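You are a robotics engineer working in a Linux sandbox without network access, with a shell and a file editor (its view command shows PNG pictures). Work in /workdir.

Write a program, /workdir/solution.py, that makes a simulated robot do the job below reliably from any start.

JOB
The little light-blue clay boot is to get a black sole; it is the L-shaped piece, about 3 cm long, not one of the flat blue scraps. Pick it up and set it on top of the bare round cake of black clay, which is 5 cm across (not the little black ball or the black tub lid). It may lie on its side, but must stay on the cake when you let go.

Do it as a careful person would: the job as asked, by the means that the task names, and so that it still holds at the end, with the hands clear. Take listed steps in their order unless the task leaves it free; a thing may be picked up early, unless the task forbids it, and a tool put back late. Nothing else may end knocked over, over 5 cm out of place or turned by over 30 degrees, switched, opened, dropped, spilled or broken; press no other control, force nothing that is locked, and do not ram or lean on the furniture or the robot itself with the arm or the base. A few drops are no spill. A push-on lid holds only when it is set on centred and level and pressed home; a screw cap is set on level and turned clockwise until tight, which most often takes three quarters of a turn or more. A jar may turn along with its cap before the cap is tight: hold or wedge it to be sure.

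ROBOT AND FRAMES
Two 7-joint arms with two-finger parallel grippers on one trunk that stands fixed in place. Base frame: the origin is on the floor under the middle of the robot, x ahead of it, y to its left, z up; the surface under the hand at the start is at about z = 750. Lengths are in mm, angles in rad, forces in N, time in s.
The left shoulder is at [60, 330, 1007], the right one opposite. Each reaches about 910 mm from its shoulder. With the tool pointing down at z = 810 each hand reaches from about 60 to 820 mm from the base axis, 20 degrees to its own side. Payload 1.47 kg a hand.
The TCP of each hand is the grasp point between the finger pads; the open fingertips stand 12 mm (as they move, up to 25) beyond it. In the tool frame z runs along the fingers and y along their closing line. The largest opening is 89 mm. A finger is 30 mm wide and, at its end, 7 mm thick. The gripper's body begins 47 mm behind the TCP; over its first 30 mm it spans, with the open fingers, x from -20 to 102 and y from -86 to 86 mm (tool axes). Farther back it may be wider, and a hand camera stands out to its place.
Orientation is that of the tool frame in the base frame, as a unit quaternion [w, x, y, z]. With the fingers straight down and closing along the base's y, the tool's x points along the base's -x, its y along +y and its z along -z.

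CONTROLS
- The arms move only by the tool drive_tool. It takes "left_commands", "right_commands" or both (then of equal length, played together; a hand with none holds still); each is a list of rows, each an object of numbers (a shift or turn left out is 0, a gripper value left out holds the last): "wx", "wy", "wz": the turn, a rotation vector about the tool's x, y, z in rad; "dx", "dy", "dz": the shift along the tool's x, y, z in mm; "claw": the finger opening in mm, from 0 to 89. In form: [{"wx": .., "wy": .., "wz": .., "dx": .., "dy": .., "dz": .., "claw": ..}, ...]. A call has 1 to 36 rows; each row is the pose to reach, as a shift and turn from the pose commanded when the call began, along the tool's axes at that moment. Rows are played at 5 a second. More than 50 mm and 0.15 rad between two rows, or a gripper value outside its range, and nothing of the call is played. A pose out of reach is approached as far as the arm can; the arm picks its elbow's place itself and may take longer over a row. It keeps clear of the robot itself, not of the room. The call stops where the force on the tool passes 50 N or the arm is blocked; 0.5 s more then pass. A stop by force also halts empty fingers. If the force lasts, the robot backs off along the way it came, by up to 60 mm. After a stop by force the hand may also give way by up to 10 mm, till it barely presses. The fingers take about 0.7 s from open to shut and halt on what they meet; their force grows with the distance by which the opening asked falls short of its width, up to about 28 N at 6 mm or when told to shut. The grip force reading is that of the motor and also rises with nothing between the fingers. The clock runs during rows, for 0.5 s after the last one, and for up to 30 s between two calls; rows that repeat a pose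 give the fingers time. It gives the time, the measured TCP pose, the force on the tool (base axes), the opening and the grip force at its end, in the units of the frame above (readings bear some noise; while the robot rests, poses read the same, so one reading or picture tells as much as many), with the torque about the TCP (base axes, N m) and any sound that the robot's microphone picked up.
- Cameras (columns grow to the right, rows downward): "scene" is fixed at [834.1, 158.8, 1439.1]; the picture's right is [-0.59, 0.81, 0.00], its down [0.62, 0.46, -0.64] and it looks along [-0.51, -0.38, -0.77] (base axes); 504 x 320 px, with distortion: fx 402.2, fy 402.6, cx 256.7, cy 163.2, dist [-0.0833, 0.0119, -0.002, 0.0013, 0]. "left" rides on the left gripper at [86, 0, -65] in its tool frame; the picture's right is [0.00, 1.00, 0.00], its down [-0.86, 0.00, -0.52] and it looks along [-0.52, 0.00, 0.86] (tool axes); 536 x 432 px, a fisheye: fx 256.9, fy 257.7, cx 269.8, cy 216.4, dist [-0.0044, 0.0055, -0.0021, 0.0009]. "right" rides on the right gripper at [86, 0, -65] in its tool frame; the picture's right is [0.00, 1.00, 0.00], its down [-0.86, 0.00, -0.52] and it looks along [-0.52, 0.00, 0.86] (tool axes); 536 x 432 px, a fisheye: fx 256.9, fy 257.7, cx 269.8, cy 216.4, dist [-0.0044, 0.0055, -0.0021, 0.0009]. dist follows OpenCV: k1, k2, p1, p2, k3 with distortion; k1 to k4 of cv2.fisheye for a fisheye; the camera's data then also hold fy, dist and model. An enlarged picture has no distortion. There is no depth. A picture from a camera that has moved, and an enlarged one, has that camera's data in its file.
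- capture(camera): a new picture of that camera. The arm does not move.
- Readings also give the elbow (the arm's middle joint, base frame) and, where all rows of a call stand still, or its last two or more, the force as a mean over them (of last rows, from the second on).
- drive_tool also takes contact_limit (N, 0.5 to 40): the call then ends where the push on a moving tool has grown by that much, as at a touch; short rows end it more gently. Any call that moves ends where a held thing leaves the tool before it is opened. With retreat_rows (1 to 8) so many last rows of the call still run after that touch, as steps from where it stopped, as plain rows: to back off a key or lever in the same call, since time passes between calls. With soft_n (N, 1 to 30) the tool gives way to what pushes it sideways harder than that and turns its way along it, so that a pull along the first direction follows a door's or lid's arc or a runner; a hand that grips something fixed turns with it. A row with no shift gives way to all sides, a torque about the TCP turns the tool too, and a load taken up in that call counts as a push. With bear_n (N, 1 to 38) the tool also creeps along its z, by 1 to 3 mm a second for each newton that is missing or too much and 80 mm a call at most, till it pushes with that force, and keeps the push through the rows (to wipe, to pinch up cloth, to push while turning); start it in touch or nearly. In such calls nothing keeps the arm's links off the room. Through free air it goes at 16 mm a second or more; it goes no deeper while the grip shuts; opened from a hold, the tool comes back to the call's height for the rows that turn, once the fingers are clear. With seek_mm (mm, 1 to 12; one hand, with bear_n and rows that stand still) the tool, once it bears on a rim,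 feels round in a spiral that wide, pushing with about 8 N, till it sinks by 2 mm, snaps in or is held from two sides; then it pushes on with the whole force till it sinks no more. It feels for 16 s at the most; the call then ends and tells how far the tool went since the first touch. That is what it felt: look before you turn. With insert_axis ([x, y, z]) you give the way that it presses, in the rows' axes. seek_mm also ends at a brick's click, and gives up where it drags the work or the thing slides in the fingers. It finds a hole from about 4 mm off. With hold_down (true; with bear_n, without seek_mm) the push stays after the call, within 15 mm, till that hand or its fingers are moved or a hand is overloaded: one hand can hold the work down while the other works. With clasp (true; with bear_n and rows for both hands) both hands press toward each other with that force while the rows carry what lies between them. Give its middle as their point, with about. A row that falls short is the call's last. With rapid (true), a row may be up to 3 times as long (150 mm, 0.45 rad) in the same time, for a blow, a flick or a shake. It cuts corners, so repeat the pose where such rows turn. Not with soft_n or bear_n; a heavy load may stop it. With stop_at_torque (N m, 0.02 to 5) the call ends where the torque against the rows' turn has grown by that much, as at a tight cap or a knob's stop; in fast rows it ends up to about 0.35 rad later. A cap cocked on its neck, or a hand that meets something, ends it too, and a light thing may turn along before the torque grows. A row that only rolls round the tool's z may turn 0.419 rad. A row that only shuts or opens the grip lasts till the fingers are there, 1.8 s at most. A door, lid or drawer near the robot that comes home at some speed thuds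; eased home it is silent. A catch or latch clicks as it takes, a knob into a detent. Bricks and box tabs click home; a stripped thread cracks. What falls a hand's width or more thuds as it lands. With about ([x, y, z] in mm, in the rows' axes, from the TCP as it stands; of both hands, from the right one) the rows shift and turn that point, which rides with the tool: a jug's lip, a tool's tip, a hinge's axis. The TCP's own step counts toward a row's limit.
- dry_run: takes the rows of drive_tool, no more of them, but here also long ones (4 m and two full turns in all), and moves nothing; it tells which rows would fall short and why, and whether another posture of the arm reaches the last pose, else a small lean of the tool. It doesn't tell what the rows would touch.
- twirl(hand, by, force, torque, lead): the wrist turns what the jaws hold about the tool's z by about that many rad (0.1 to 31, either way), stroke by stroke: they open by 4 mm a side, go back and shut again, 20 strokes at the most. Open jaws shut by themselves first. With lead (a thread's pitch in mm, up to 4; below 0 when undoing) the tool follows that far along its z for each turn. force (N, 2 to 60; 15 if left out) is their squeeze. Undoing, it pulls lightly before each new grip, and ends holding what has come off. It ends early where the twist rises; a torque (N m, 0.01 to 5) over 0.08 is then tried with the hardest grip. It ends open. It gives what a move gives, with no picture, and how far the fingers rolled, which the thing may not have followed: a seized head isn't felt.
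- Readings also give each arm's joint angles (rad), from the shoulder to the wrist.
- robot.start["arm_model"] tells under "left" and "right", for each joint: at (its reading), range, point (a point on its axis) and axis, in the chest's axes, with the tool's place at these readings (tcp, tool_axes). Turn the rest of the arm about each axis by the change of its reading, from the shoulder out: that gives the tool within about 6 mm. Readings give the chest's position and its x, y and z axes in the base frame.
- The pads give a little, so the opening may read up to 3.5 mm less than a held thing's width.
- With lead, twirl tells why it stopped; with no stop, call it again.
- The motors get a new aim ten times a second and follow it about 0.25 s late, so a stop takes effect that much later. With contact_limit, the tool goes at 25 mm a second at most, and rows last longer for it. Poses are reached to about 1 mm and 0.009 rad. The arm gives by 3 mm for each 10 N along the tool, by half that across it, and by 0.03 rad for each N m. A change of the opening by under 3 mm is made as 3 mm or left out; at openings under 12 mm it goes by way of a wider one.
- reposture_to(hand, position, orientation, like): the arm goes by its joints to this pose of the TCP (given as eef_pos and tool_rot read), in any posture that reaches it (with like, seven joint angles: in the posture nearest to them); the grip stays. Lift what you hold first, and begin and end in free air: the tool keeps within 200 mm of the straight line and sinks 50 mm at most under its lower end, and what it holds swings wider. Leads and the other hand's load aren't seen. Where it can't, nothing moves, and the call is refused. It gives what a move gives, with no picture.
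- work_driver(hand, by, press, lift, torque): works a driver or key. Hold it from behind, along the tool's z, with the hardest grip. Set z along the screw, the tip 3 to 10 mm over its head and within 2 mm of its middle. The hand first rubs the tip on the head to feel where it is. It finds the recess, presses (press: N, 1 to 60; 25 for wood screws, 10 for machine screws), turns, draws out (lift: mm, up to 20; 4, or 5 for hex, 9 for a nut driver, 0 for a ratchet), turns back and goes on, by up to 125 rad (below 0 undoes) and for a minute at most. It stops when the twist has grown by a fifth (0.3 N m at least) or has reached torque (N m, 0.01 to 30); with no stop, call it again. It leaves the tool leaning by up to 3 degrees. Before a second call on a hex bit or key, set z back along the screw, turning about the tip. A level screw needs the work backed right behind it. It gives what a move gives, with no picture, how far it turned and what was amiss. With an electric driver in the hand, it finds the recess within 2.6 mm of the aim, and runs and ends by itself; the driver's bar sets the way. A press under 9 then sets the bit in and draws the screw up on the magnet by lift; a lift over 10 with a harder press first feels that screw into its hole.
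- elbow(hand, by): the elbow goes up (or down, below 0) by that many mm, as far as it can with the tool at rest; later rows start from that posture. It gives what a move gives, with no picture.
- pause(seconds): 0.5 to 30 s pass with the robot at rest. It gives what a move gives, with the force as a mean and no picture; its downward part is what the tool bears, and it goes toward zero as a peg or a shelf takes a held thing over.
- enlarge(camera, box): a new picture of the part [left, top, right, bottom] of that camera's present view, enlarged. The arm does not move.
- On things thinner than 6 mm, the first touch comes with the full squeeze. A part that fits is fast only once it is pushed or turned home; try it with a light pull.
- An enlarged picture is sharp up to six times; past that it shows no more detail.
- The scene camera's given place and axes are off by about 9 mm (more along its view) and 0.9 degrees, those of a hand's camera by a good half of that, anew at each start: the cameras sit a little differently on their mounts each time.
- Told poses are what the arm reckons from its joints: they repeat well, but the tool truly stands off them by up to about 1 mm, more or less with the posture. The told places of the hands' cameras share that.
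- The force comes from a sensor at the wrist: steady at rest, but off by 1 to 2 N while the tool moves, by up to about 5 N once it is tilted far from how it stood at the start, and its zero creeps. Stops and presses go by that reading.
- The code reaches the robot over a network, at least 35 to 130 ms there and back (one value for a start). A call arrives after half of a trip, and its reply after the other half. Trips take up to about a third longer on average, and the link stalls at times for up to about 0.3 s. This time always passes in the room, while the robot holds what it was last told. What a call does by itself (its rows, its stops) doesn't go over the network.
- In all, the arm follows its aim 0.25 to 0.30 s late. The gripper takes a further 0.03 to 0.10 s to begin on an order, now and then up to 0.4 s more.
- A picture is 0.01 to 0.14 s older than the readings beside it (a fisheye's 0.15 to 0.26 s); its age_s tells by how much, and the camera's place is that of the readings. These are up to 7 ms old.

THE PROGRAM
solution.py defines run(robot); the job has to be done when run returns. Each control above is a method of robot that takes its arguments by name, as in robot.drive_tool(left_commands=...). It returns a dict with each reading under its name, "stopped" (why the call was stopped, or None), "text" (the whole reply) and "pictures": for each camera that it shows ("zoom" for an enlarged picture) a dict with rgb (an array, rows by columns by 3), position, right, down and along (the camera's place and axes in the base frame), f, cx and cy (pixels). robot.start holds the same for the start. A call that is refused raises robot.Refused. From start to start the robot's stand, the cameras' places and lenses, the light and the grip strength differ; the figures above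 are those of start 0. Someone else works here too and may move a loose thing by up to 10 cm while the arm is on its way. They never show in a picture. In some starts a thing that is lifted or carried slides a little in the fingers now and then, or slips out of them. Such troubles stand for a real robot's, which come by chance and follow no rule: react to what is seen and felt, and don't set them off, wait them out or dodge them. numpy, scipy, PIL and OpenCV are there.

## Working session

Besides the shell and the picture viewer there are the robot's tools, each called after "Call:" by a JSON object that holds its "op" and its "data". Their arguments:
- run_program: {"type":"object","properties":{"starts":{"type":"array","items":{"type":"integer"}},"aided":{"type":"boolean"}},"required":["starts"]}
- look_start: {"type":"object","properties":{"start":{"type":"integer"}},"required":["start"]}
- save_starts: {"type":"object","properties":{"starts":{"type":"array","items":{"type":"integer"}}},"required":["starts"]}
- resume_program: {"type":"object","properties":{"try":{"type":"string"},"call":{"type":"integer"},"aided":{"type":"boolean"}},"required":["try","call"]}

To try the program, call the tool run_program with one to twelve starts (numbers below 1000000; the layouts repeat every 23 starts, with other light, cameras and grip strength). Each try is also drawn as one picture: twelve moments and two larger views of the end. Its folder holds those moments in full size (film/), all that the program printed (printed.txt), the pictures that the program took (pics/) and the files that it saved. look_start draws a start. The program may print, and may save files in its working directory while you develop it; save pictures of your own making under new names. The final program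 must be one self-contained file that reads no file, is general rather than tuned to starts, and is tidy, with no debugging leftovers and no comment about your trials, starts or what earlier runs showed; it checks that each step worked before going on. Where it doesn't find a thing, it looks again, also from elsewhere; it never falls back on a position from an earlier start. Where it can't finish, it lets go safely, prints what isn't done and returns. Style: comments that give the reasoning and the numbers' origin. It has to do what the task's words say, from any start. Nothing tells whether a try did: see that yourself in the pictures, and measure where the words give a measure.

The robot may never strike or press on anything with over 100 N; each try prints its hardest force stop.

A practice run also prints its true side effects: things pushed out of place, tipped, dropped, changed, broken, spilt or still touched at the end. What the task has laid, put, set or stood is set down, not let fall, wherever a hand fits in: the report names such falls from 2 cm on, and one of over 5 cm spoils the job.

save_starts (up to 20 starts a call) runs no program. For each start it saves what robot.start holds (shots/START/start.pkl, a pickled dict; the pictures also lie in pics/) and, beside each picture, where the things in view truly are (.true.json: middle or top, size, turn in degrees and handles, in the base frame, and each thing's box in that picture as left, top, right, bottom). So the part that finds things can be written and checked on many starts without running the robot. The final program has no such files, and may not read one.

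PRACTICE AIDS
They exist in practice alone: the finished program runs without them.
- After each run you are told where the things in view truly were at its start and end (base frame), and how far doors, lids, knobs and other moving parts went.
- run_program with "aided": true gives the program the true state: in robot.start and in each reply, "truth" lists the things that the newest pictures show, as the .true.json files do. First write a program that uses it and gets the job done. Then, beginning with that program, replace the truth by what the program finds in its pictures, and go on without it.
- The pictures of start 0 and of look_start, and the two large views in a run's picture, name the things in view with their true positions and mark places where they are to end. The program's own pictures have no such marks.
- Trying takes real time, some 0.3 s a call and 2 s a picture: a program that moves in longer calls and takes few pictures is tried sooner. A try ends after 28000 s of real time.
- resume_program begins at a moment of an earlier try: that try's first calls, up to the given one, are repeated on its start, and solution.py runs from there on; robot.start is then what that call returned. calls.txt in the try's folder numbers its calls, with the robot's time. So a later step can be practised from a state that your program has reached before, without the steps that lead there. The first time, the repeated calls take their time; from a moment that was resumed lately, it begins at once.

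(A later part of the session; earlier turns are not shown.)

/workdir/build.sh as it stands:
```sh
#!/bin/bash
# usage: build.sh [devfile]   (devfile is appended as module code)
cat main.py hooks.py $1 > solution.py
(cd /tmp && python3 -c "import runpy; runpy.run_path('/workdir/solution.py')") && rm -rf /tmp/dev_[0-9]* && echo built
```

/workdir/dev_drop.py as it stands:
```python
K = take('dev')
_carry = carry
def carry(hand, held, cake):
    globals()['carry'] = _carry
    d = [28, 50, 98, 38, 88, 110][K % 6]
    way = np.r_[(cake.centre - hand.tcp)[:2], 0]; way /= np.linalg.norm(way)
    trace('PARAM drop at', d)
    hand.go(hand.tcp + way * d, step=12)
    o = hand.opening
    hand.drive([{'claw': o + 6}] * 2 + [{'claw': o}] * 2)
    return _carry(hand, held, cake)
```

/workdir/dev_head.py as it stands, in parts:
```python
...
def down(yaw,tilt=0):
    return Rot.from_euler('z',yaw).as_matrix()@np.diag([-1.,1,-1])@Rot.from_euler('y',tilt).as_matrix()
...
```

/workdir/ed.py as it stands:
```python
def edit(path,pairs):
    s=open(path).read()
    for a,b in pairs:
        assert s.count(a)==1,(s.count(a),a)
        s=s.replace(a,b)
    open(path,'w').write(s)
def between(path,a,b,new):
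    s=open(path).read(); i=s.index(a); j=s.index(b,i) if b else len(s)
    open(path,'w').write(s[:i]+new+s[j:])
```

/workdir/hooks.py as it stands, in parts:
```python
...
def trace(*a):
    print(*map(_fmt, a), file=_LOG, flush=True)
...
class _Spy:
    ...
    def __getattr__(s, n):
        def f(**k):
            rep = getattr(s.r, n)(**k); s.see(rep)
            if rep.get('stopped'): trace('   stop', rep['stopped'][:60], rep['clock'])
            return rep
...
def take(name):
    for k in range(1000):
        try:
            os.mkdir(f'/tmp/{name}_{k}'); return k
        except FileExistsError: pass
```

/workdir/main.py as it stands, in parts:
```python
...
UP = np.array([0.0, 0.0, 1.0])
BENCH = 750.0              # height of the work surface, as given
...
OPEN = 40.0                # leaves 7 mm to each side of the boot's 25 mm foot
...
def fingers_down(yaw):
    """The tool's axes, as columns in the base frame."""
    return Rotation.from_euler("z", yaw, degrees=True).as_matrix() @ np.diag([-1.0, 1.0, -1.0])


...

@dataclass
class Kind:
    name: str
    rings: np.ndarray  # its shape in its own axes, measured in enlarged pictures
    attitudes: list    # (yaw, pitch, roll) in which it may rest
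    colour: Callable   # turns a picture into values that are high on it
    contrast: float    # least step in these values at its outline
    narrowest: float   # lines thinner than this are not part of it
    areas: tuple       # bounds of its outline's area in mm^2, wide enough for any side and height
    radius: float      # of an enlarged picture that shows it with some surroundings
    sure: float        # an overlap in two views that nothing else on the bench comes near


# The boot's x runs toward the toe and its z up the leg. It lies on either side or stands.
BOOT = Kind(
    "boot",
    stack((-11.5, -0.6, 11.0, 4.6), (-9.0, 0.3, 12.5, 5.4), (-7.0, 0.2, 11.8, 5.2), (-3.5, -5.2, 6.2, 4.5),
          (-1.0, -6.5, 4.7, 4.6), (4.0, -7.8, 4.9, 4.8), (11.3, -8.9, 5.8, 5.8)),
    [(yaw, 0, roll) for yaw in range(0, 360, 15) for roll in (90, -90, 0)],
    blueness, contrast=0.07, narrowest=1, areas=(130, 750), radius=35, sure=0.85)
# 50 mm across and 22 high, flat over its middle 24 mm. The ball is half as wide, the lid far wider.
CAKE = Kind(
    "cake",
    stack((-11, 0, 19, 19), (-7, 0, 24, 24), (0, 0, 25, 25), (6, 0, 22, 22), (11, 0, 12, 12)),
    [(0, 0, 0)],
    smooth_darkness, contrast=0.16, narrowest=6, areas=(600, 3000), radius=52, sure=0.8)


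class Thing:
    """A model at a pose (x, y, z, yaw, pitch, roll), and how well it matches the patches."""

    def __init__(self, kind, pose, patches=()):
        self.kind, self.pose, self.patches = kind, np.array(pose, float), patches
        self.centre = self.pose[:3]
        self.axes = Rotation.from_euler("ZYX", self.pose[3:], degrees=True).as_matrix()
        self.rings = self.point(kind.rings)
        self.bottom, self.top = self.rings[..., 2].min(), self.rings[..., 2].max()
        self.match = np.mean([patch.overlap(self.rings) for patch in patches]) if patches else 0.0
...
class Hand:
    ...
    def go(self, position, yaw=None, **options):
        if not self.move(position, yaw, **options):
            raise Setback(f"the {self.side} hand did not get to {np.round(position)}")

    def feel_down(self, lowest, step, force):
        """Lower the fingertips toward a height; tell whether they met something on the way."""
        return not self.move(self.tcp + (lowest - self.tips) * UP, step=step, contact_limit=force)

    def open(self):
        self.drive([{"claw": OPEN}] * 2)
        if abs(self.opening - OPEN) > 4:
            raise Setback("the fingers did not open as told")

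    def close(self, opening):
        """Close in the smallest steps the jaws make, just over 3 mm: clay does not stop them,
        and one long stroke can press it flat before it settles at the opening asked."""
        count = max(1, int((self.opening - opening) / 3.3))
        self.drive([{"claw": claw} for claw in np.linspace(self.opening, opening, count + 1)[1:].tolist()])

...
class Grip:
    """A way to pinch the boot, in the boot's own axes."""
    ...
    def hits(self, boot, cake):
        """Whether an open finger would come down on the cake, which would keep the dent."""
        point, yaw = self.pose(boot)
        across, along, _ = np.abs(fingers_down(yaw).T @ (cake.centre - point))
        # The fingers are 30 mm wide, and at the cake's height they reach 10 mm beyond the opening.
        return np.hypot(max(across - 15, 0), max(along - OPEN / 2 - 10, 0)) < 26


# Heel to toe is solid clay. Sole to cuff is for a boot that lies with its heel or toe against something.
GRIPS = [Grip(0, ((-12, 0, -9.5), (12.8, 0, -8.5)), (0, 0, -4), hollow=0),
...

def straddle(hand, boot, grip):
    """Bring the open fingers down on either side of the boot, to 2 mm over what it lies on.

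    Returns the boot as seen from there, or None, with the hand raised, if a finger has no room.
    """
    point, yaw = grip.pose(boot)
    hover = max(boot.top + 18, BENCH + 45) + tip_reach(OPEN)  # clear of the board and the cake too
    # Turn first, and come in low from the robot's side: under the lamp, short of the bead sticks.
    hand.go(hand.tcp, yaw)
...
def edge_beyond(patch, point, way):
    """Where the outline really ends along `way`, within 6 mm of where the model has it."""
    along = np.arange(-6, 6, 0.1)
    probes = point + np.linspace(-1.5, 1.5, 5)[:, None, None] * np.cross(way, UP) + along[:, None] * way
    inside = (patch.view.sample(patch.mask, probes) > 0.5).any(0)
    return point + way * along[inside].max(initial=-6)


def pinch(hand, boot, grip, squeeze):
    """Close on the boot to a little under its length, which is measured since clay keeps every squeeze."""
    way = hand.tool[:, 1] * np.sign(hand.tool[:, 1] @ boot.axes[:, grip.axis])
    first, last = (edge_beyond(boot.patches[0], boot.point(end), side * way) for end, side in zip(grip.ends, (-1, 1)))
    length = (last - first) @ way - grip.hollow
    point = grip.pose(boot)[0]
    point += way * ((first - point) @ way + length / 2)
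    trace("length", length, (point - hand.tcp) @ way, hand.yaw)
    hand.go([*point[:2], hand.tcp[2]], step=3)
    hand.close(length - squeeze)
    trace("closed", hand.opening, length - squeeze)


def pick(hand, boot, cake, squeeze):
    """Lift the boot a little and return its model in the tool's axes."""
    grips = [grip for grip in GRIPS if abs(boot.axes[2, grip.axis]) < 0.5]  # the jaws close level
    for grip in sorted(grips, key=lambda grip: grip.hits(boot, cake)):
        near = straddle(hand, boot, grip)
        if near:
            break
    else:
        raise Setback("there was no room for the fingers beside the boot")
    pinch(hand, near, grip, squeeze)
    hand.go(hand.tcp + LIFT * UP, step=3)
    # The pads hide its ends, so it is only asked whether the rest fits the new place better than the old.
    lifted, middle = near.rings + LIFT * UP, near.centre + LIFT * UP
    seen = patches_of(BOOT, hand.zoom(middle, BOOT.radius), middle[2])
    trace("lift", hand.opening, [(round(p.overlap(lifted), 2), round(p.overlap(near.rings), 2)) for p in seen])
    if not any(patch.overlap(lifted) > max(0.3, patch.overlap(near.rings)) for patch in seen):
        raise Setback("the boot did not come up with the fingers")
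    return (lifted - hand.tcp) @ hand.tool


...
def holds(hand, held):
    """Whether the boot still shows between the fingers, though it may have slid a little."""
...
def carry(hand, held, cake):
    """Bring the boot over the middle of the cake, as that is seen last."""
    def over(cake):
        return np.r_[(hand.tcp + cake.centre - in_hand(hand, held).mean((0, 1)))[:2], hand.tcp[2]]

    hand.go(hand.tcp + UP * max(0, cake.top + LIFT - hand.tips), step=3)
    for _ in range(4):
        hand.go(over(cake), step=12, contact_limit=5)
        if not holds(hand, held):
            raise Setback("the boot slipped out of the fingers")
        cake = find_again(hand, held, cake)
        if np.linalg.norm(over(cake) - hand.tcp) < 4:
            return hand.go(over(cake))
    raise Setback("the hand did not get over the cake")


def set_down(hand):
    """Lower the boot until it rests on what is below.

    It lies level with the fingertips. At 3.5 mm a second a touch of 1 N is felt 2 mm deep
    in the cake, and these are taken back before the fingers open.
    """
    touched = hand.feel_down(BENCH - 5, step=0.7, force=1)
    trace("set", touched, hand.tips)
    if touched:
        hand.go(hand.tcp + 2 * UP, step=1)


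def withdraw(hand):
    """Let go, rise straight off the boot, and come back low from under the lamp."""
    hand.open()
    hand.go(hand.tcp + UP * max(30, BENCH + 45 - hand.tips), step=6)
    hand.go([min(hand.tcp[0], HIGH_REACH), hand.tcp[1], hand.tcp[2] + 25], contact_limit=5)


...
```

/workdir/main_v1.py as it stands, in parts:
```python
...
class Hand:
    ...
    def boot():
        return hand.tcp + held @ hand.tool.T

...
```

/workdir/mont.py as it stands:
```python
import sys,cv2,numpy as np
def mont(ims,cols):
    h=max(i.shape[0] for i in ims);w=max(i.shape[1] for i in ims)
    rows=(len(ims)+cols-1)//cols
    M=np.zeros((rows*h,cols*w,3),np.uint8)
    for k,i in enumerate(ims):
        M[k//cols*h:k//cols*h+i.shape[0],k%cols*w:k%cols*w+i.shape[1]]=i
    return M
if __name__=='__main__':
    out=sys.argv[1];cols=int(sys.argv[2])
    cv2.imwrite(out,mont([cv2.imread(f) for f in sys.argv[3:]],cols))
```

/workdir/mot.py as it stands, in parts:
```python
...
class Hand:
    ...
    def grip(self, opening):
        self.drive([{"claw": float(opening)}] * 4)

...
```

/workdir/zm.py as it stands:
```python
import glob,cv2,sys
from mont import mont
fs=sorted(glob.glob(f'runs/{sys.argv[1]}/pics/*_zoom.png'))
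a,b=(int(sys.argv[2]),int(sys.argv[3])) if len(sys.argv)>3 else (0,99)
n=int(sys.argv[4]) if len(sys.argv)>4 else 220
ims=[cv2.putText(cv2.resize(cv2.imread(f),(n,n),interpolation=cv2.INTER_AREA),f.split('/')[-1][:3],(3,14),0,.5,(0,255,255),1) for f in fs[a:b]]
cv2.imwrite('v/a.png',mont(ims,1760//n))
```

```bash
cd /workdir && for s in 33 34 35; do echo "== $s"; sed -n '/PARAM/,$p' runs/020_start$s/log.txt | grep -v 'spot\|stereo cake' | cut -c1-110 | head -24; done; python3 zm.py 020_start34 8 24 220
```

```text
== 33
PARAM drop at 50
   TRUTH smooth clay boot [614.0, -229.0, 795.0] 801.00
   TRUTH smooth clay boot [623.0, -232.0, 758.0] 764.00
carried []
carried []
stereo boot [620.8, -226.5, 758.3, 182.7, 3.2, 93.4] m=0.918 bot=752.3 err=[-2.2, 5.5, 0.3]
hover boot [620.3, -226.2, 758.3, 181.3, -0.9, 91.5] m=0.942 bot=752.0 err=[-2.7, 5.8, 0.3]
   stop stopped in row 19 (right hand): the force on the tool change 72.60
touch True 770.46 752.04
hover boot [621.7, -226.6, 758.3, 187.8, 2.1, 83.2] m=0.934 bot=751.8 err=[-1.3, 5.4, 0.3]
   stop stopped in row 31 (right hand): the force on the tool change 96.20
touch True 753.56 751.84
straddle boot [619.5, -226.9, 760.0, 186.4, 2.2, 88.6] m=0.930 bot=754.4 err=[-3.5, 5.1, 2.0]
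length 18.70 -3.75 8.02
closed 16.00 16.60
   TRUTH smooth clay boot [623.0, -232.0, 771.0] 777.00
lift 16.00 [((0.6), (0.19))]
   TRUTH smooth clay boot [623.0, -232.0, 793.0] 799.00
   TRUTH smooth clay boot [530.0, -213.0, 792.0] 798.00
carried [(0.57)]
cake cake [528.6, -208.7, 765.1, 0.0, 0.0, 0.0] m=0.846 bot=754.1 err=[-1.4, 1.3, 1.1]
   TRUTH smooth clay boot [528.0, -212.0, 793.0] 799.00
   TRUTH smooth clay boot [528.0, -212.0, 780.0] 786.00
   TRUTH black clay lump [530.0, -210.0, 763.0] 775.00
== 34
PARAM drop at 28
   TRUTH smooth clay boot [635.0, -184.0, 795.0] 802.00
   TRUTH smooth clay boot [640.0, -186.0, 758.0] 764.00
carried []
carried []
stereo boot [639.5, -179.3, 756.2, 168.5, 2.1, 91.6] m=0.932 bot=750.4 err=[-0.5, 6.7, -1.8]
hover boot [639.2, -177.4, 756.2, 166.6, 0.5, 89.6] m=0.924 bot=750.5 err=[-0.8, 8.6, -1.8]
   stop stopped in row 14 (right hand): the force on the tool change 73.90
touch True 778.44 750.52
hover boot [641.9, -180.5, 756.2, 174.5, 6.1, 81.4] m=0.930 bot=749.3 err=[1.9, 5.5, -1.8]
   stop stopped in row 14 (right hand): the force on the tool change 102.40
touch True 778.04 749.34
stereo boot [637.7, -180.5, 759.8, 168.3, 1.5, 92.6] m=0.922 bot=753.7 err=[-2.3, 5.5, 1.8]
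hover boot [638.8, -180.1, 759.8, 168.2, -3.0, 92.6] m=0.923 bot=753.0 err=[-1.2, 5.9, 1.8]
   stop stopped in row 14 (right hand): the force on the tool change 144.20
touch True 778.34 753.02
hover boot [639.0, -180.1, 759.8, 173.1, 5.5, 84.8] m=0.932 bot=753.5 err=[-1.0, 5.9, 1.8]
   stop stopped in row 13 (right hand): the force on the tool change 172.30
touch True 778.44 753.48
stereo boot [638.4, -179.7, 758.9, 168.5, 1.3, 91.9] m=0.934 bot=752.9 err=[-1.6, 6.3, 0.9]
hover boot [638.9, -179.6, 758.9, 166.9, -0.8, 91.8] m=0.923 bot=752.6 err=[-1.1, 6.4, 0.9]
   stop stopped in row 13 (right hand): the force on the tool change 213.90
touch True 778.34 752.62
hover boot [639.8, -180.0, 758.9, 173.9, 5.1, 83.6] m=0.932 bot=752.4 err=[-0.2, 6.0, 0.9]
== 35
PARAM drop at 98
   TRUTH smooth clay boot [568.0, -219.0, 795.0] 801.00
   TRUTH smooth clay boot [578.0, -222.0, 758.0] 764.00
carried []
carried []
stereo boot [573.9, -215.4, 758.2, 183.7, 1.8, 92.9] m=0.912 bot=752.1 err=[-4.1, 6.6, 0.2]
hover boot [576.4, -216.0, 758.2, 188.5, 1.6, 83.9] m=0.944 bot=751.9 err=[-1.6, 6.0, 0.2]
   stop stopped in row 30 (right hand): the force on the tool change 76.40
touch True 753.16 751.87
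straddle boot [574.6, -216.8, 759.5, 189.0, 2.5, 86.9] m=0.936 bot=753.6 err=[-3.4, 5.2, 1.5]
length 18.68 -3.29 8.60
closed 16.30 16.58
   TRUTH smooth clay boot [577.0, -222.0, 770.0] 776.00
lift 16.30 [((0.6), (0.2))]
   TRUTH smooth clay boot [578.0, -222.0, 792.0] 798.00
   TRUTH smooth clay boot [527.0, -213.0, 792.0] 798.00
carried [(0.6)]
cake cake [530.9, -209.8, 764.7, 0.0, 0.0, 0.0] m=0.972 bot=753.7 err=[0.9, 0.2, 0.7]
   TRUTH smooth clay boot [530.0, -212.0, 792.0] 798.00
   TRUTH smooth clay boot [530.0, -212.0, 790.0] 796.00
   stop stopped in row 6 (right hand): the force on the tool changed 93.80
set True 785.04
   TRUTH smooth clay boot [529.0, -213.0, 791.0] 797.00
   TRUTH smooth clay boot [529.0, -222.0, 780.0] 785.00
```

View /workdir/v/a.png

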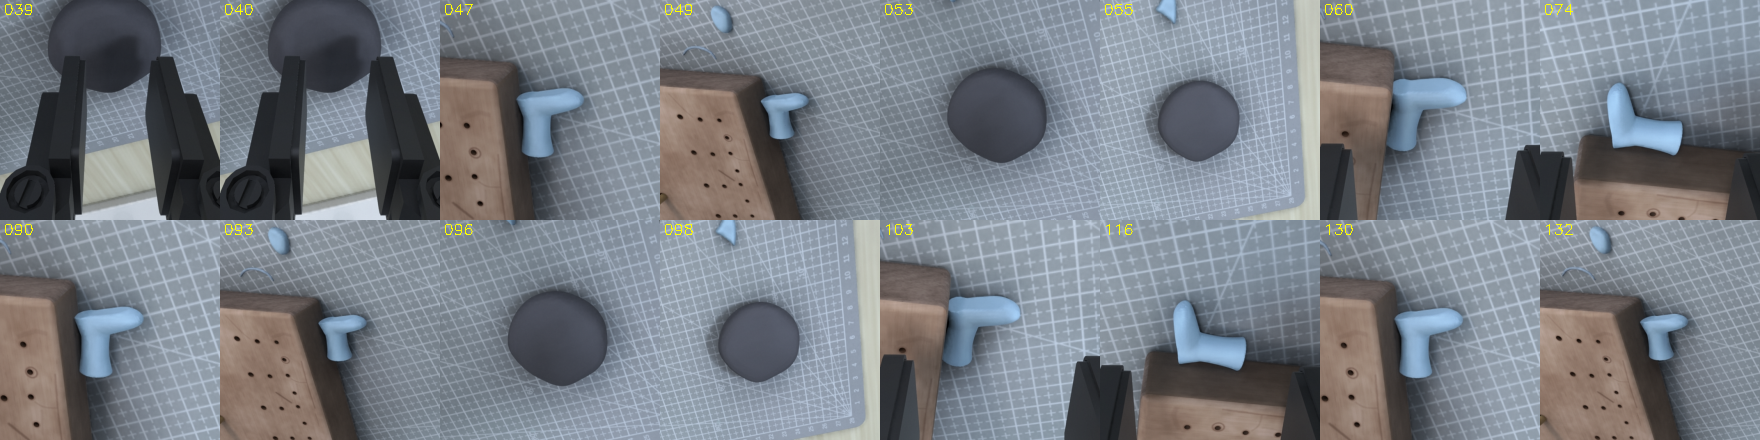

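```bash
cd /workdir && python3 - <<'E'
from ed import edit, between
between('main.py','# Heel to toe is solid clay.','def straddle','''HEEL_TOE, SOLE_CUFF = ((-12, 0, -9.5), (12.8, 0, -8.5)), ((-6, 0, -11.5), (-8.9, 0, 11.3))
# Heel to toe is solid clay. The others are for a boot that has come to lie against something:
# the pads stand more and more clear of its heel, or else of its toe.
GRIPS = [Grip(0, HEEL_TOE, (0, 0, -4), hollow=0)] + [Grip(2, SOLE_CUFF, (x, 0, 0), hollow=5.5) for x in (2, 8, -10)]


''')
edit('main.py',[('''            return hand.go(over(cake))
''','''            hand.go(over(cake))
            return cake
'''),
('''            carry(hand, held, cake)
        except Setback:
            if holds(hand, held):
                set_down(hand)
            raise
        set_down(hand)
''','''            cake = carry(hand, held, cake)
        except Setback:
            if holds(hand, held):
                set_down(hand, BENCH + 3)  # the mat is 3 mm thick
            raise
        set_down(hand, cake.top)
''')])
between('main.py','def set_down','def withdraw','''def set_down(hand, height):
    """Lower the boot, which lies level with the fingertips, onto a surface at about that height.

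    At 3.5 mm a second a touch of 1 N is felt 2 mm deep in the cake; these are taken back
    before the fingers open. The moving arm's own force noise can pass for so light a touch,
    so a stop above the expected height is only believed when it keeps coming.
    """
    for _ in range(5):
        touched = hand.feel_down(BENCH - 5, step=0.7, force=1)
        trace("set", touched, hand.tips, height)
        if touched:
            hand.go(hand.tcp + 2 * UP, step=1)
        if hand.tips < height + 2:
            return


''')
edit('hooks.py',[("trace('   stop', rep['stopped'][:60], rep['clock'])","trace('   stop', rep['stopped'][:18], rep['clock'], rep['right_contact_force'])")])
edit('dev_drop.py',[("[28, 50, 98, 38, 88, 110]","[28, 24, 110, 33]"),("K % 6","K % 4"),("[{'claw': o + 6}] * 2 + [{'claw': o}] * 2","[{'claw': o + 5}] * 2")])
E
./build.sh dev_drop.py
```

```text
built
```

Call:
{"op": "run_program", "data": {"starts": [34,35,36,37], "aided": true}}

```text
start 34: the program ran to its end; ended at 501 s after 266 calls; force stops 0; side effects: none; picture: runs/021_start34/film.png
truly, at the start (base frame, mm): smooth clay boot middle [663.0, -189.0, 783.0]; black clay lump middle [530.0, -160.0, 764.0]; tablet next key middle [607.0, -568.0, 852.0], slid to -0.0 (shut 0.0, open 1.0); tablet back key middle [595.0, -556.0, 827.0], slid to -0.0 (shut 0.0, open 1.0); tablet power key middle [577.0, -537.0, 787.0], slid to -0.0 (shut 0.0, open 1.0); white tablet middle [658.0, -494.0, 818.0], turned -136.0 degrees; tablet holder middle [661.0, -497.0, 817.0], turned to 0.1 degrees (shut 0.0, open -45.0); lamp head middle [702.0, -390.0, 1115.0], turned to 15.0 degrees (shut 0.0, open 30.0); steel detail rod middle [594.0, -370.0, 756.0], turned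 36.0 degrees; bead bowl middle [490.0, -590.0, 767.0], turned -90.0 degrees; green modelling tool middle [533.0, -328.0, 756.0], turned 37.0 degrees; pink tablet case middle [627.0, -462.0, 756.0], turned -136.0 degrees; tablet case stand middle [674.0, -511.0, 794.0], turned to 0.0 degrees (shut 0.0, open -40.0); big clay offcut middle [602.0, -327.0, 755.0]; grey craft mat middle [615.0, -299.0, 751.0], turned -90.0 degrees; blue clay ball middle [515.0, 35.0, 769.0]
truly, at the end (base frame, mm): smooth clay boot middle [534.0, -158.0, 780.0]; black clay lump middle [530.0, -160.0, 764.0]; pointed clay offcut middle [535.0, -229.0, 755.0]; pink clay bead middle [720.0, -155.0, 837.0], turned -108.0 degrees; beige clay bead middle [734.0, -112.0, 837.0], turned -108.0 degrees; oval clay offcut middle [648.0, -236.0, 755.0]; pink bead stick middle [721.0, -157.0, 796.0], turned -108.0 degrees; clay trimming middle [505.0, -294.0, 754.0], turned -90.0 degrees; clay trimming middle [624.0, -292.0, 754.0], turned -90.0 degrees; grey craft mat middle [615.0, -299.0, 751.0], turned -90.0 degrees; clay trimming middle [600.0, -309.0, 753.0], turned -90.0 degrees; beige bead stick middle [736.0, -111.0, 796.0], turned -108.0 degrees; clay trimming middle [652.0, -282.0, 754.0], turned -90.0 degrees; green modelling tool middle [533.0, -328.0, 756.0], turned 37.0 degrees; wooden drying board middle [718.0, -144.0, 765.0], turned -108.0 degrees; big clay offcut middle [602.0, -327.0, 755.0]
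truly, parts that move: tablet next key slides from 0 (shut) to 1 (open) mm: -0 at the start, -0 to -0 on the way, -0 at the end; tablet back key slides from 0 (shut) to 1 (open) mm: -0 at the start, -0 to -0 on the way, -0 at the end; tablet power key slides from 0 (shut) to 1 (open) mm: -0 at the start, -0 to -0 on the way, -0 at the end; tablet holder turns from 0 (shut) to -45 (open) degrees: 0.1 at the start, 0.1 to 0.1 on the way, 0.1 at the end; lamp head turns from 0 (shut) to 30 (open) degrees: 15 at the start, 15 to 15 on the way, 15 at the end; tablet case stand turns from 0 (shut) to -40 (open) degrees: 0 at the start, 0 to 0 on the way, 0 at the end
Setback: the boot slipped out of the fingers.
Setback: there was no room for the fingers beside the boot.
Setback: there was no room for the fingers beside the boot.
Setback: there was no room for the fingers beside the boot.
Done: the boot lies on the cake.

start 35: the program ran to its end; ended at 614 s after 301 calls; force stops 0; side effects: none; picture: runs/021_start35/film.png
truly, at the start (base frame, mm): smooth clay boot middle [663.0, -239.0, 783.0]; black clay lump middle [530.0, -210.0, 764.0]; blue clay ball middle [515.0, -15.0, 769.0]; white work tile middle [545.0, 10.0, 753.0], turned -88.0 degrees; pink clay ball middle [580.0, 45.0, 768.0]; black clay ball middle [588.0, -25.0, 765.0]; clear clay roller middle [545.0, 113.0, 762.0], turned -89.0 degrees; lamp head middle [702.0, -440.0, 1115.0], turned to 15.0 degrees (shut 0.0, open 30.0); tablet next key middle [607.0, -618.0, 852.0], slid to -0.0 (shut 0.0, open 1.0); clear rolling paddle middle [515.0, 195.0, 767.0], turned -94.0 degrees; blue clay tub lid middle [695.0, -15.0, 792.0], turned -98.0 degrees; tablet back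 key middle [595.0, -606.0, 827.0], slid to -0.0 (shut 0.0, open 1.0); white clay tub lid middle [700.0, 90.0, 792.0], turned -90.0 degrees; blue clay tub middle [695.0, -15.0, 772.0], turned -98.0 degrees; tablet power key middle [577.0, -587.0, 787.0], slid to -0.0 (shut 0.0, open 1.0); white tablet middle [658.0, -544.0, 818.0], turned -136.0 degrees
truly, at the end (base frame, mm): smooth clay boot middle [641.0, -233.0, 758.0]; black clay lump middle [530.0, -210.0, 764.0]; pink clay bead middle [720.0, -205.0, 837.0], turned -108.0 degrees; beige clay bead middle [734.0, -162.0, 837.0], turned -108.0 degrees; pointed clay offcut middle [535.0, -279.0, 755.0]; pink bead stick middle [721.0, -207.0, 796.0], turned -108.0 degrees; black clay ball middle [588.0, -25.0, 765.0]; blue clay ball middle [515.0, -15.0, 769.0]; beige bead stick middle [736.0, -161.0, 796.0], turned -108.0 degrees; oval clay offcut middle [648.0, -286.0, 755.0]; wooden drying board middle [718.0, -194.0, 765.0], turned -108.0 degrees; blue clay tub lid middle [695.0, -15.0, 792.0], turned -98.0 degrees; white work tile middle [545.0, 10.0, 753.0], turned -88.0 degrees; clay trimming middle [505.0, -344.0, 754.0], turned -90.0 degrees; clay trimming middle [624.0, -342.0, 754.0], turned -90.0 degrees; clay trimming middle [502.0, -355.0, 753.0], turned -90.0 degrees
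truly, parts that move: lamp head turns from 0 (shut) to 30 (open) degrees: 15 at the start, 15 to 15 on the way, 15 at the end; tablet next key slides from 0 (shut) to 1 (open) mm: -0 at the start, -0 to -0 on the way, -0 at the end; tablet back key slides from 0 (shut) to 1 (open) mm: -0 at the start, -0 to -0 on the way, -0 at the end; tablet power key slides from 0 (shut) to 1 (open) mm: -0 at the start, -0 to -0 on the way, -0 at the end; tablet holder turns from 0 (shut) to -45 (open) degrees: 0.1 at the start, 0.1 to 0.1 on the way, 0.1 at the end
Setback: the boot slipped out of the fingers.
Setback: there was no room for the fingers beside the boot.
Setback: there was no room for the fingers beside the boot.
Setback: there was no room for the fingers beside the boot.
Setback: there was no room for the fingers beside the boot.
Setback: there was no room for the fingers beside the boot.
Not done: the boot was not seen lying on the cake.

start 36: the program ran to its end; ended at 226 s after 127 calls; force stops 0; side effects: none; picture: runs/021_start36/film.png
truly, at the start (base frame, mm): smooth clay boot middle [663.0, -189.0, 783.0]; black clay lump middle [530.0, -160.0, 764.0]; blue clay ball middle [515.0, 35.0, 769.0]; white work tile middle [545.0, 60.0, 753.0], turned -88.0 degrees; pink clay ball middle [580.0, 95.0, 768.0]; black clay ball middle [588.0, 25.0, 765.0]; clear clay roller middle [545.0, 163.0, 762.0], turned -89.0 degrees; lamp head middle [702.0, -390.0, 1115.0], turned to 15.0 degrees (shut 0.0, open 30.0); clear rolling paddle middle [515.0, 245.0, 767.0], turned -94.0 degrees; blue clay tub lid middle [695.0, 35.0, 792.0], turned -98.0 degrees; white clay tub lid middle [700.0, 140.0, 792.0], turned -90.0 degrees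; blue clay tub middle [695.0, 35.0, 772.0], turned -98.0 degrees; tablet next key middle [607.0, -568.0, 852.0], slid to -0.0 (shut 0.0, open 1.0); green modelling tool middle [533.0, -328.0, 756.0], turned 37.0 degrees; white clay tub middle [700.0, 140.0, 772.0], turned -90.0 degrees; tablet back key middle [595.0, -556.0, 827.0], slid to -0.0 (shut 0.0, open 1.0)
truly, at the end (base frame, mm): smooth clay boot middle [527.0, -163.0, 780.0]; black clay lump middle [530.0, -160.0, 764.0]; pointed clay offcut middle [535.0, -229.0, 755.0]; pink clay bead middle [720.0, -157.0, 837.0], turned -108.0 degrees; beige clay bead middle [735.0, -112.0, 837.0], turned -108.0 degrees; oval clay offcut middle [648.0, -236.0, 755.0]; pink bead stick middle [721.0, -158.0, 796.0], turned -108.0 degrees; clay trimming middle [505.0, -294.0, 754.0], turned -90.0 degrees; clay trimming middle [624.0, -292.0, 754.0], turned -90.0 degrees; grey craft mat middle [615.0, -299.0, 751.0], turned -90.0 degrees; clay trimming middle [600.0, -309.0, 753.0], turned -90.0 degrees; beige bead stick middle [736.0, -111.0, 796.0], turned -108.0 degrees; clay trimming middle [652.0, -282.0, 754.0], turned -90.0 degrees; green modelling tool middle [533.0, -328.0, 756.0], turned 37.0 degrees; wooden drying board middle [718.0, -144.0, 765.0], turned -108.0 degrees; big clay offcut middle [602.0, -327.0, 755.0]
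truly, parts that move: lamp head turns from 0 (shut) to 30 (open) degrees: 15 at the start, 15 to 15 on the way, 15 at the end; tablet next key slides from 0 (shut) to 1 (open) mm: -0 at the start, -0 to -0 on the way, -0 at the end; tablet back key slides from 0 (shut) to 1 (open) mm: -0 at the start, -0 to -0 on the way, -0 at the end; kitchen scale tare button slides from 0 (shut) to 2 (open) mm: -0 at the start, -0 to -0 on the way, -0 at the end; tablet power key slides from 0 (shut) to 1 (open) mm: -0 at the start, -0 to -0 on the way, -0 at the end
Setback: the boot slipped out of the fingers.
Setback: the boot did not come up with the fingers.
Done: the boot lies on the cake.

start 37: the program ran to its end; ended at 112 s after 83 calls; force stops 0; side effects: none; picture: runs/021_start37/film.png
truly, at the start (base frame, mm): smooth clay boot middle [663.0, -239.0, 783.0]; black clay lump middle [530.0, -210.0, 764.0]; blue clay ball middle [515.0, -15.0, 769.0]; clear clay roller middle [545.0, 113.0, 762.0], turned -89.0 degrees; pink clay ball middle [580.0, 45.0, 768.0]; white work tile middle [545.0, 10.0, 753.0], turned -88.0 degrees; black clay ball middle [588.0, -25.0, 765.0]; lamp head middle [702.0, -440.0, 1115.0], turned to 15.0 degrees (shut 0.0, open 30.0); clear rolling paddle middle [515.0, 195.0, 767.0], turned -94.0 degrees; green modelling tool middle [533.0, -378.0, 756.0], turned 37.0 degrees; tablet next key middle [607.0, -618.0, 852.0], slid to -0.0 (shut 0.0, open 1.0); tablet back key middle [595.0, -606.0, 827.0], slid to -0.0 (shut 0.0, open 1.0); steel detail rod middle [594.0, -420.0, 756.0], turned 36.0 degrees; tablet power key middle [577.0, -587.0, 787.0], slid to -0.0 (shut 0.0, open 1.0); white tablet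 middle [658.0, -544.0, 818.0], turned -136.0 degrees; tablet holder middle [661.0, -547.0, 817.0], turned to 0.1 degrees (shut 0.0, open -45.0)
truly, at the end (base frame, mm): smooth clay boot middle [522.0, -211.0, 780.0]; black clay lump middle [524.0, -208.0, 764.0]; pink clay bead middle [720.0, -207.0, 837.0], turned -108.0 degrees; beige clay bead middle [735.0, -162.0, 837.0], turned -108.0 degrees; pointed clay offcut middle [535.0, -279.0, 755.0]; pink bead stick middle [721.0, -207.0, 796.0], turned -108.0 degrees; black clay ball middle [588.0, -25.0, 765.0]; beige bead stick middle [736.0, -161.0, 796.0], turned -108.0 degrees; blue clay ball middle [515.0, -15.0, 769.0]; oval clay offcut middle [648.0, -286.0, 755.0]; wooden drying board middle [717.0, -194.0, 765.0], turned -108.0 degrees; blue clay tub lid middle [695.0, -15.0, 792.0], turned -98.0 degrees; clay trimming middle [505.0, -344.0, 754.0], turned -90.0 degrees; white work tile middle [545.0, 10.0, 753.0], turned -88.0 degrees; clay trimming middle [624.0, -342.0, 754.0], turned -90.0 degrees; clay trimming middle [652.0, -332.0, 754.0], turned -90.0 degrees
truly, parts that move: lamp head turns from 0 (shut) to 30 (open) degrees: 15 at the start, 15 to 15 on the way, 15 at the end; tablet next key slides from 0 (shut) to 1 (open) mm: -0 at the start, -0 to -0 on the way, -0 at the end; tablet back key slides from 0 (shut) to 1 (open) mm: -0 at the start, -0 to -0 on the way, -0 at the end; tablet power key slides from 0 (shut) to 1 (open) mm: -0 at the start, -0 to -0 on the way, -0 at the end; tablet holder turns from 0 (shut) to -45 (open) degrees: 0.1 at the start, 0.1 to 0.1 on the way, 0.1 at the end
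Setback: the boot slipped out of the fingers.
Done: the boot lies on the cake.
```

```bash
cd /workdir && for s in 34 35 36 37; do echo "== $s"; sed -n '/PARAM/,$p' runs/021_start$s/log.txt | grep -v 'spot\|stereo\|carried\|cake cake' | sed 's/smooth clay //; s/stopped in //; s/ m=.*//' | cut -c1-80 | awk 'NR<=22' | paste -sd'|' ; done; python3 zm.py 021_start35 8 24 220
```

```text
== 34
PARAM drop at 24|   TRUTH boot [639.0, -184.0, 796.0] 802.00|   TRUTH boot [637.0, -199.0, 759.0] 766.00|hover boot [634.0, -200.0, 755.3, 167.8, 3.8, -90.8]|   stop row 13  72.20 [0.1, -0.3, 0.7]|touch True 778.24 749.98|hover boot [635.3, -204.0, 755.3, 157.6, 20.9, -86.3]|   stop row 14  100.30 [-0.2, -0.3, 0.8]|touch True 778.24 747.99|hover boot [635.8, -204.3, 755.3, 157.9, 17.5, -88.4]|   stop row 14  120.00 [-0.2, -0.3, 0.7]|touch True 778.14 748.63|hover boot [635.4, -204.4, 755.3, 158.7, 14.4, -87.5]|   stop row 14  140.10 [-0.2, -0.2, 0.8]|touch True 778.44 748.83|hover boot [633.7, -200.7, 755.6, 167.7, 5.0, -91.5]|   stop row 14  181.70 [-0.2, -0.2, 0.9]|touch True 778.34 750.27|hover boot [635.6, -204.3, 755.6, 157.6, 17.3, -88.3]|   stop row 14  209.60 [-0.3, 0.0, 0.9]|touch True 778.24 748.86|hover boot [635.5, -204.0, 755.6, 158.1, 16.3, -89.9]
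== 35
PARAM drop at 33|   TRUTH boot [630.0, -232.0, 796.0] 802.00|   TRUTH boot [641.0, -233.0, 758.0] 764.00|hover boot [638.7, -225.4, 756.0, 170.2, 2.9, 90.9]|   stop row 13  74.30 [0.2, 0.0, 0.3]|touch True 777.94 750.47|hover boot [641.0, -227.8, 756.0, 177.8, 6.6, 88.5]|   stop row 14  102.40 [-0.2, -0.2, 0.1]|touch True 778.24 750.18|hover boot [641.3, -227.6, 756.0, 180.3, 5.8, 81.8]|   stop row 14  122.20 [0.0, 0.1, 0.4]|touch True 777.94 749.23|hover boot [641.3, -227.3, 756.0, 178.3, 6.8, 84.5]|   stop row 14  142.30 [-0.3, 0.0, 0.2]|touch True 778.14 749.57|hover boot [638.9, -226.2, 757.3, 171.6, -1.1, 89.1]|   stop row 13  185.30 [0.0, 0.0, 0.3]|touch True 778.14 751.52|hover boot [640.3, -227.7, 757.3, 177.1, 3.1, 88.3]|   stop row 13  213.30 [-0.1, 0.0, 0.3]|touch True 778.14 751.64|hover boot [640.4, -227.7, 757.3, 179.5, 4.7, 85.4]
== 36
PARAM drop at 28|   TRUTH boot [635.0, -184.0, 795.0] 801.00|   TRUTH boot [640.0, -184.0, 758.0] 764.00|hover boot [639.3, -179.3, 761.5, 161.6, -5.8, 91.0]|   stop row 13  75.90 [0.4, -0.6, 0.6]|touch True 778.26 754.61|hover boot [638.3, -176.6, 761.5, 163.3, -0.2, 87.2]|   stop row 31  106.90 [0.3, -0.2, 0.4]|touch True 752.86 755.65|straddle boot [639.5, -177.4, 758.7, 164.7, 4.1, 87.5]|length 20.03 -3.33 343.56|closed 18.40 17.93|   TRUTH boot [638.0, -190.0, 758.0] 764.00|lift 18.40 [((0.19), (0.53))]|hover boot [637.4, -185.4, 760.2, 162.2, -2.0, 92.3]|   stop row 13  148.80 [0.0, -0.4, 0.1]|touch True 777.99 753.68|hover boot [636.2, -183.0, 760.2, 165.2, 3.2, 86.0]|   stop row 31  179.70 [0.3, -0.6, 0.0]|touch True 753.19 754.20|straddle boot [635.8, -183.1, 759.2, 167.5, 5.1, 88.1]|length 19.37 -2.61 345.52
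== 37
PARAM drop at 110|   TRUTH boot [556.0, -216.0, 795.0] 801.00|   TRUTH boot [571.0, -234.0, 758.0] 764.00|hover boot [576.1, -233.0, 757.5, 284.4, 2.3, -85.3]|   TRUTH black clay lump [524.0, -208.0, 764.0] 775.00|   stop row 31  73.70 [0.0, -0.1, 0.5]|touch True 752.87 751.40|straddle boot [577.1, -234.8, 759.0, 282.9, 5.0, -87.0]|length 18.73 -1.93 104.29|   TRUTH boot [572.0, -234.0, 758.0] 764.00|closed 16.30 16.63|   TRUTH boot [572.0, -234.0, 770.0] 776.00|lift 16.30 [((0.55), (0.22))]|   TRUTH boot [572.0, -234.0, 792.0] 798.00|   TRUTH boot [528.0, -211.0, 792.0] 798.00|   TRUTH boot [522.0, -210.0, 792.0] 798.00|   TRUTH boot [523.0, -211.0, 792.0] 798.00|   TRUTH boot [523.0, -211.0, 780.0] 786.00|   TRUTH black clay lump [524.0, -208.0, 763.0] 775.00|   stop row 23  97.00 [-0.2, -0.1, 0.8]|set True 773.24 775.47|   TRUTH boot [523.0, -211.0, 782.0] 788.00
```

View /workdir/v/a.png

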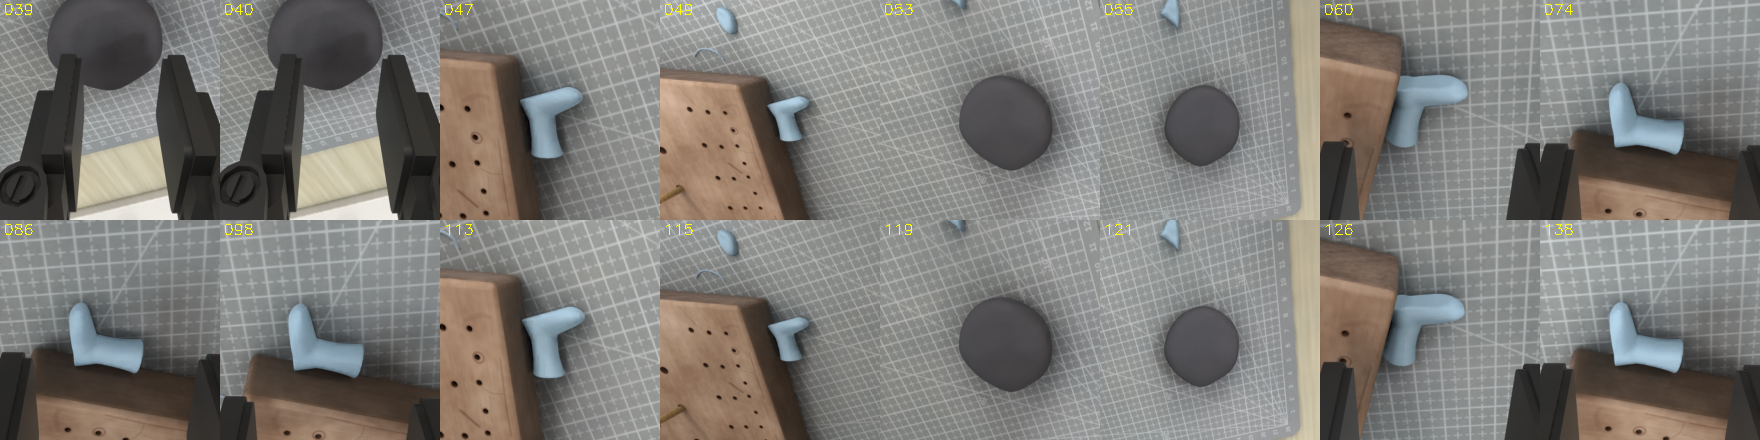

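```bash
cd /workdir && python3 - <<'E'
from ed import edit, between
between('main.py','@dataclass\nclass Grip','def straddle','''@dataclass
class Grip:
    """A way to pinch the boot, in the boot's own axes."""
    turn: float    # of the jaws' closing line, from the boot's x toward its z
    ends: tuple    # where the pads meet the boot's outline
    middle: tuple  # the point that goes under the TCP
    hollow: float  # the part of the length between the ends that bears nothing

    def way(self, boot):
        return boot.axes @ [np.cos(np.radians(self.turn)), 0, np.sin(np.radians(self.turn))]

    def pose(self, boot):
        """The hand's point and yaw, with the bulky camera side turned away from the back of the bench."""
        way = self.way(boot)
        yaw = (np.degrees(np.arctan2(way[1], way[0])) - 90 + 70) % 180 - 70
        return boot.point(self.middle), yaw % 360

    def dent(self, boot, cake):
        """How far inside the cake's rim, with 3 mm to spare, an open finger would come down."""
        point, yaw = self.pose(boot)
        across, along, _ = np.abs(fingers_down(yaw).T @ (cake.centre - point))
        # The fingers are 30 mm wide, and at the cake's height they reach 10 mm beyond the opening.
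        return max(0, 28 - np.hypot(max(across - 15, 0), max(along - OPEN / 2 - 10, 0)))


SOLE_AND_CUFF = (-6, 0, -11.5), (-8.9, 0, 11.3)  # the top 5 mm of the leg are a thin, open cuff
# The first is the firmest. The others are for a boot that has come to lie against something.
GRIPS = [
    Grip(0, ((-12, 0, -9.5), (12.8, 0, -8.5)), (0, 0, -4), hollow=0),  # heel and toe
    Grip(90, SOLE_AND_CUFF, (0, 0, 0), hollow=5),
    Grip(100, SOLE_AND_CUFF, (7, 0, 1), hollow=5),                     # along its back, 5 mm clear of it
    Grip(90, SOLE_AND_CUFF, (-10, 0, 0), hollow=5),                    # clear of its toe
    Grip(95, ((6, 0, -11.5), (6, 0, -4.8)), (17, 0, -7), hollow=0),    # by the toe alone
]


''')
between('main.py','def pinch','def pick','''def pinch(hand, boot, grip, squeeze):
    """Close on the boot to a little under its length, which is measured since clay keeps every squeeze."""
    way = hand.tool[:, 1] * np.sign(hand.tool[:, 1] @ grip.way(boot))
    ends = boot.point(grip.ends)
    first, last = edge_beyond(boot.patches[0], ends[0], -way), edge_beyond(boot.patches[0], ends[1], way)
    # Seen at a slant, an outline can look longer than the thing is, but the boot does not grow.
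    length = min((last - first) @ way, (ends[1] - ends[0]) @ way) - grip.hollow
    point = grip.pose(boot)[0]
    point += way * ((first - point) @ way + length / 2)
    trace("length", length, (last - first) @ way, (point - hand.tcp) @ way, hand.yaw, GRIPS.index(grip))
    hand.go([*point[:2], hand.tcp[2]], step=3)
    hand.close(max(length - squeeze, length / 2))
    trace("closed", hand.opening, length - squeeze)


''')
edit('main.py',[("abs(boot.axes[2, grip.axis]) < 0.5","abs(grip.way(boot)[2]) < 0.5"),("grip.hits(boot, cake)","grip.dent(boot, cake)")])
E
cat > dev_grip.py <<'E'
K = take('dev')
GRIPS[:] = [GRIPS[[4, 2, 4, 3][K % 4]]]
TRIES = 2
trace('PARAM', GRIPS)
E
./build.sh dev_grip.py
```

```text
built
```

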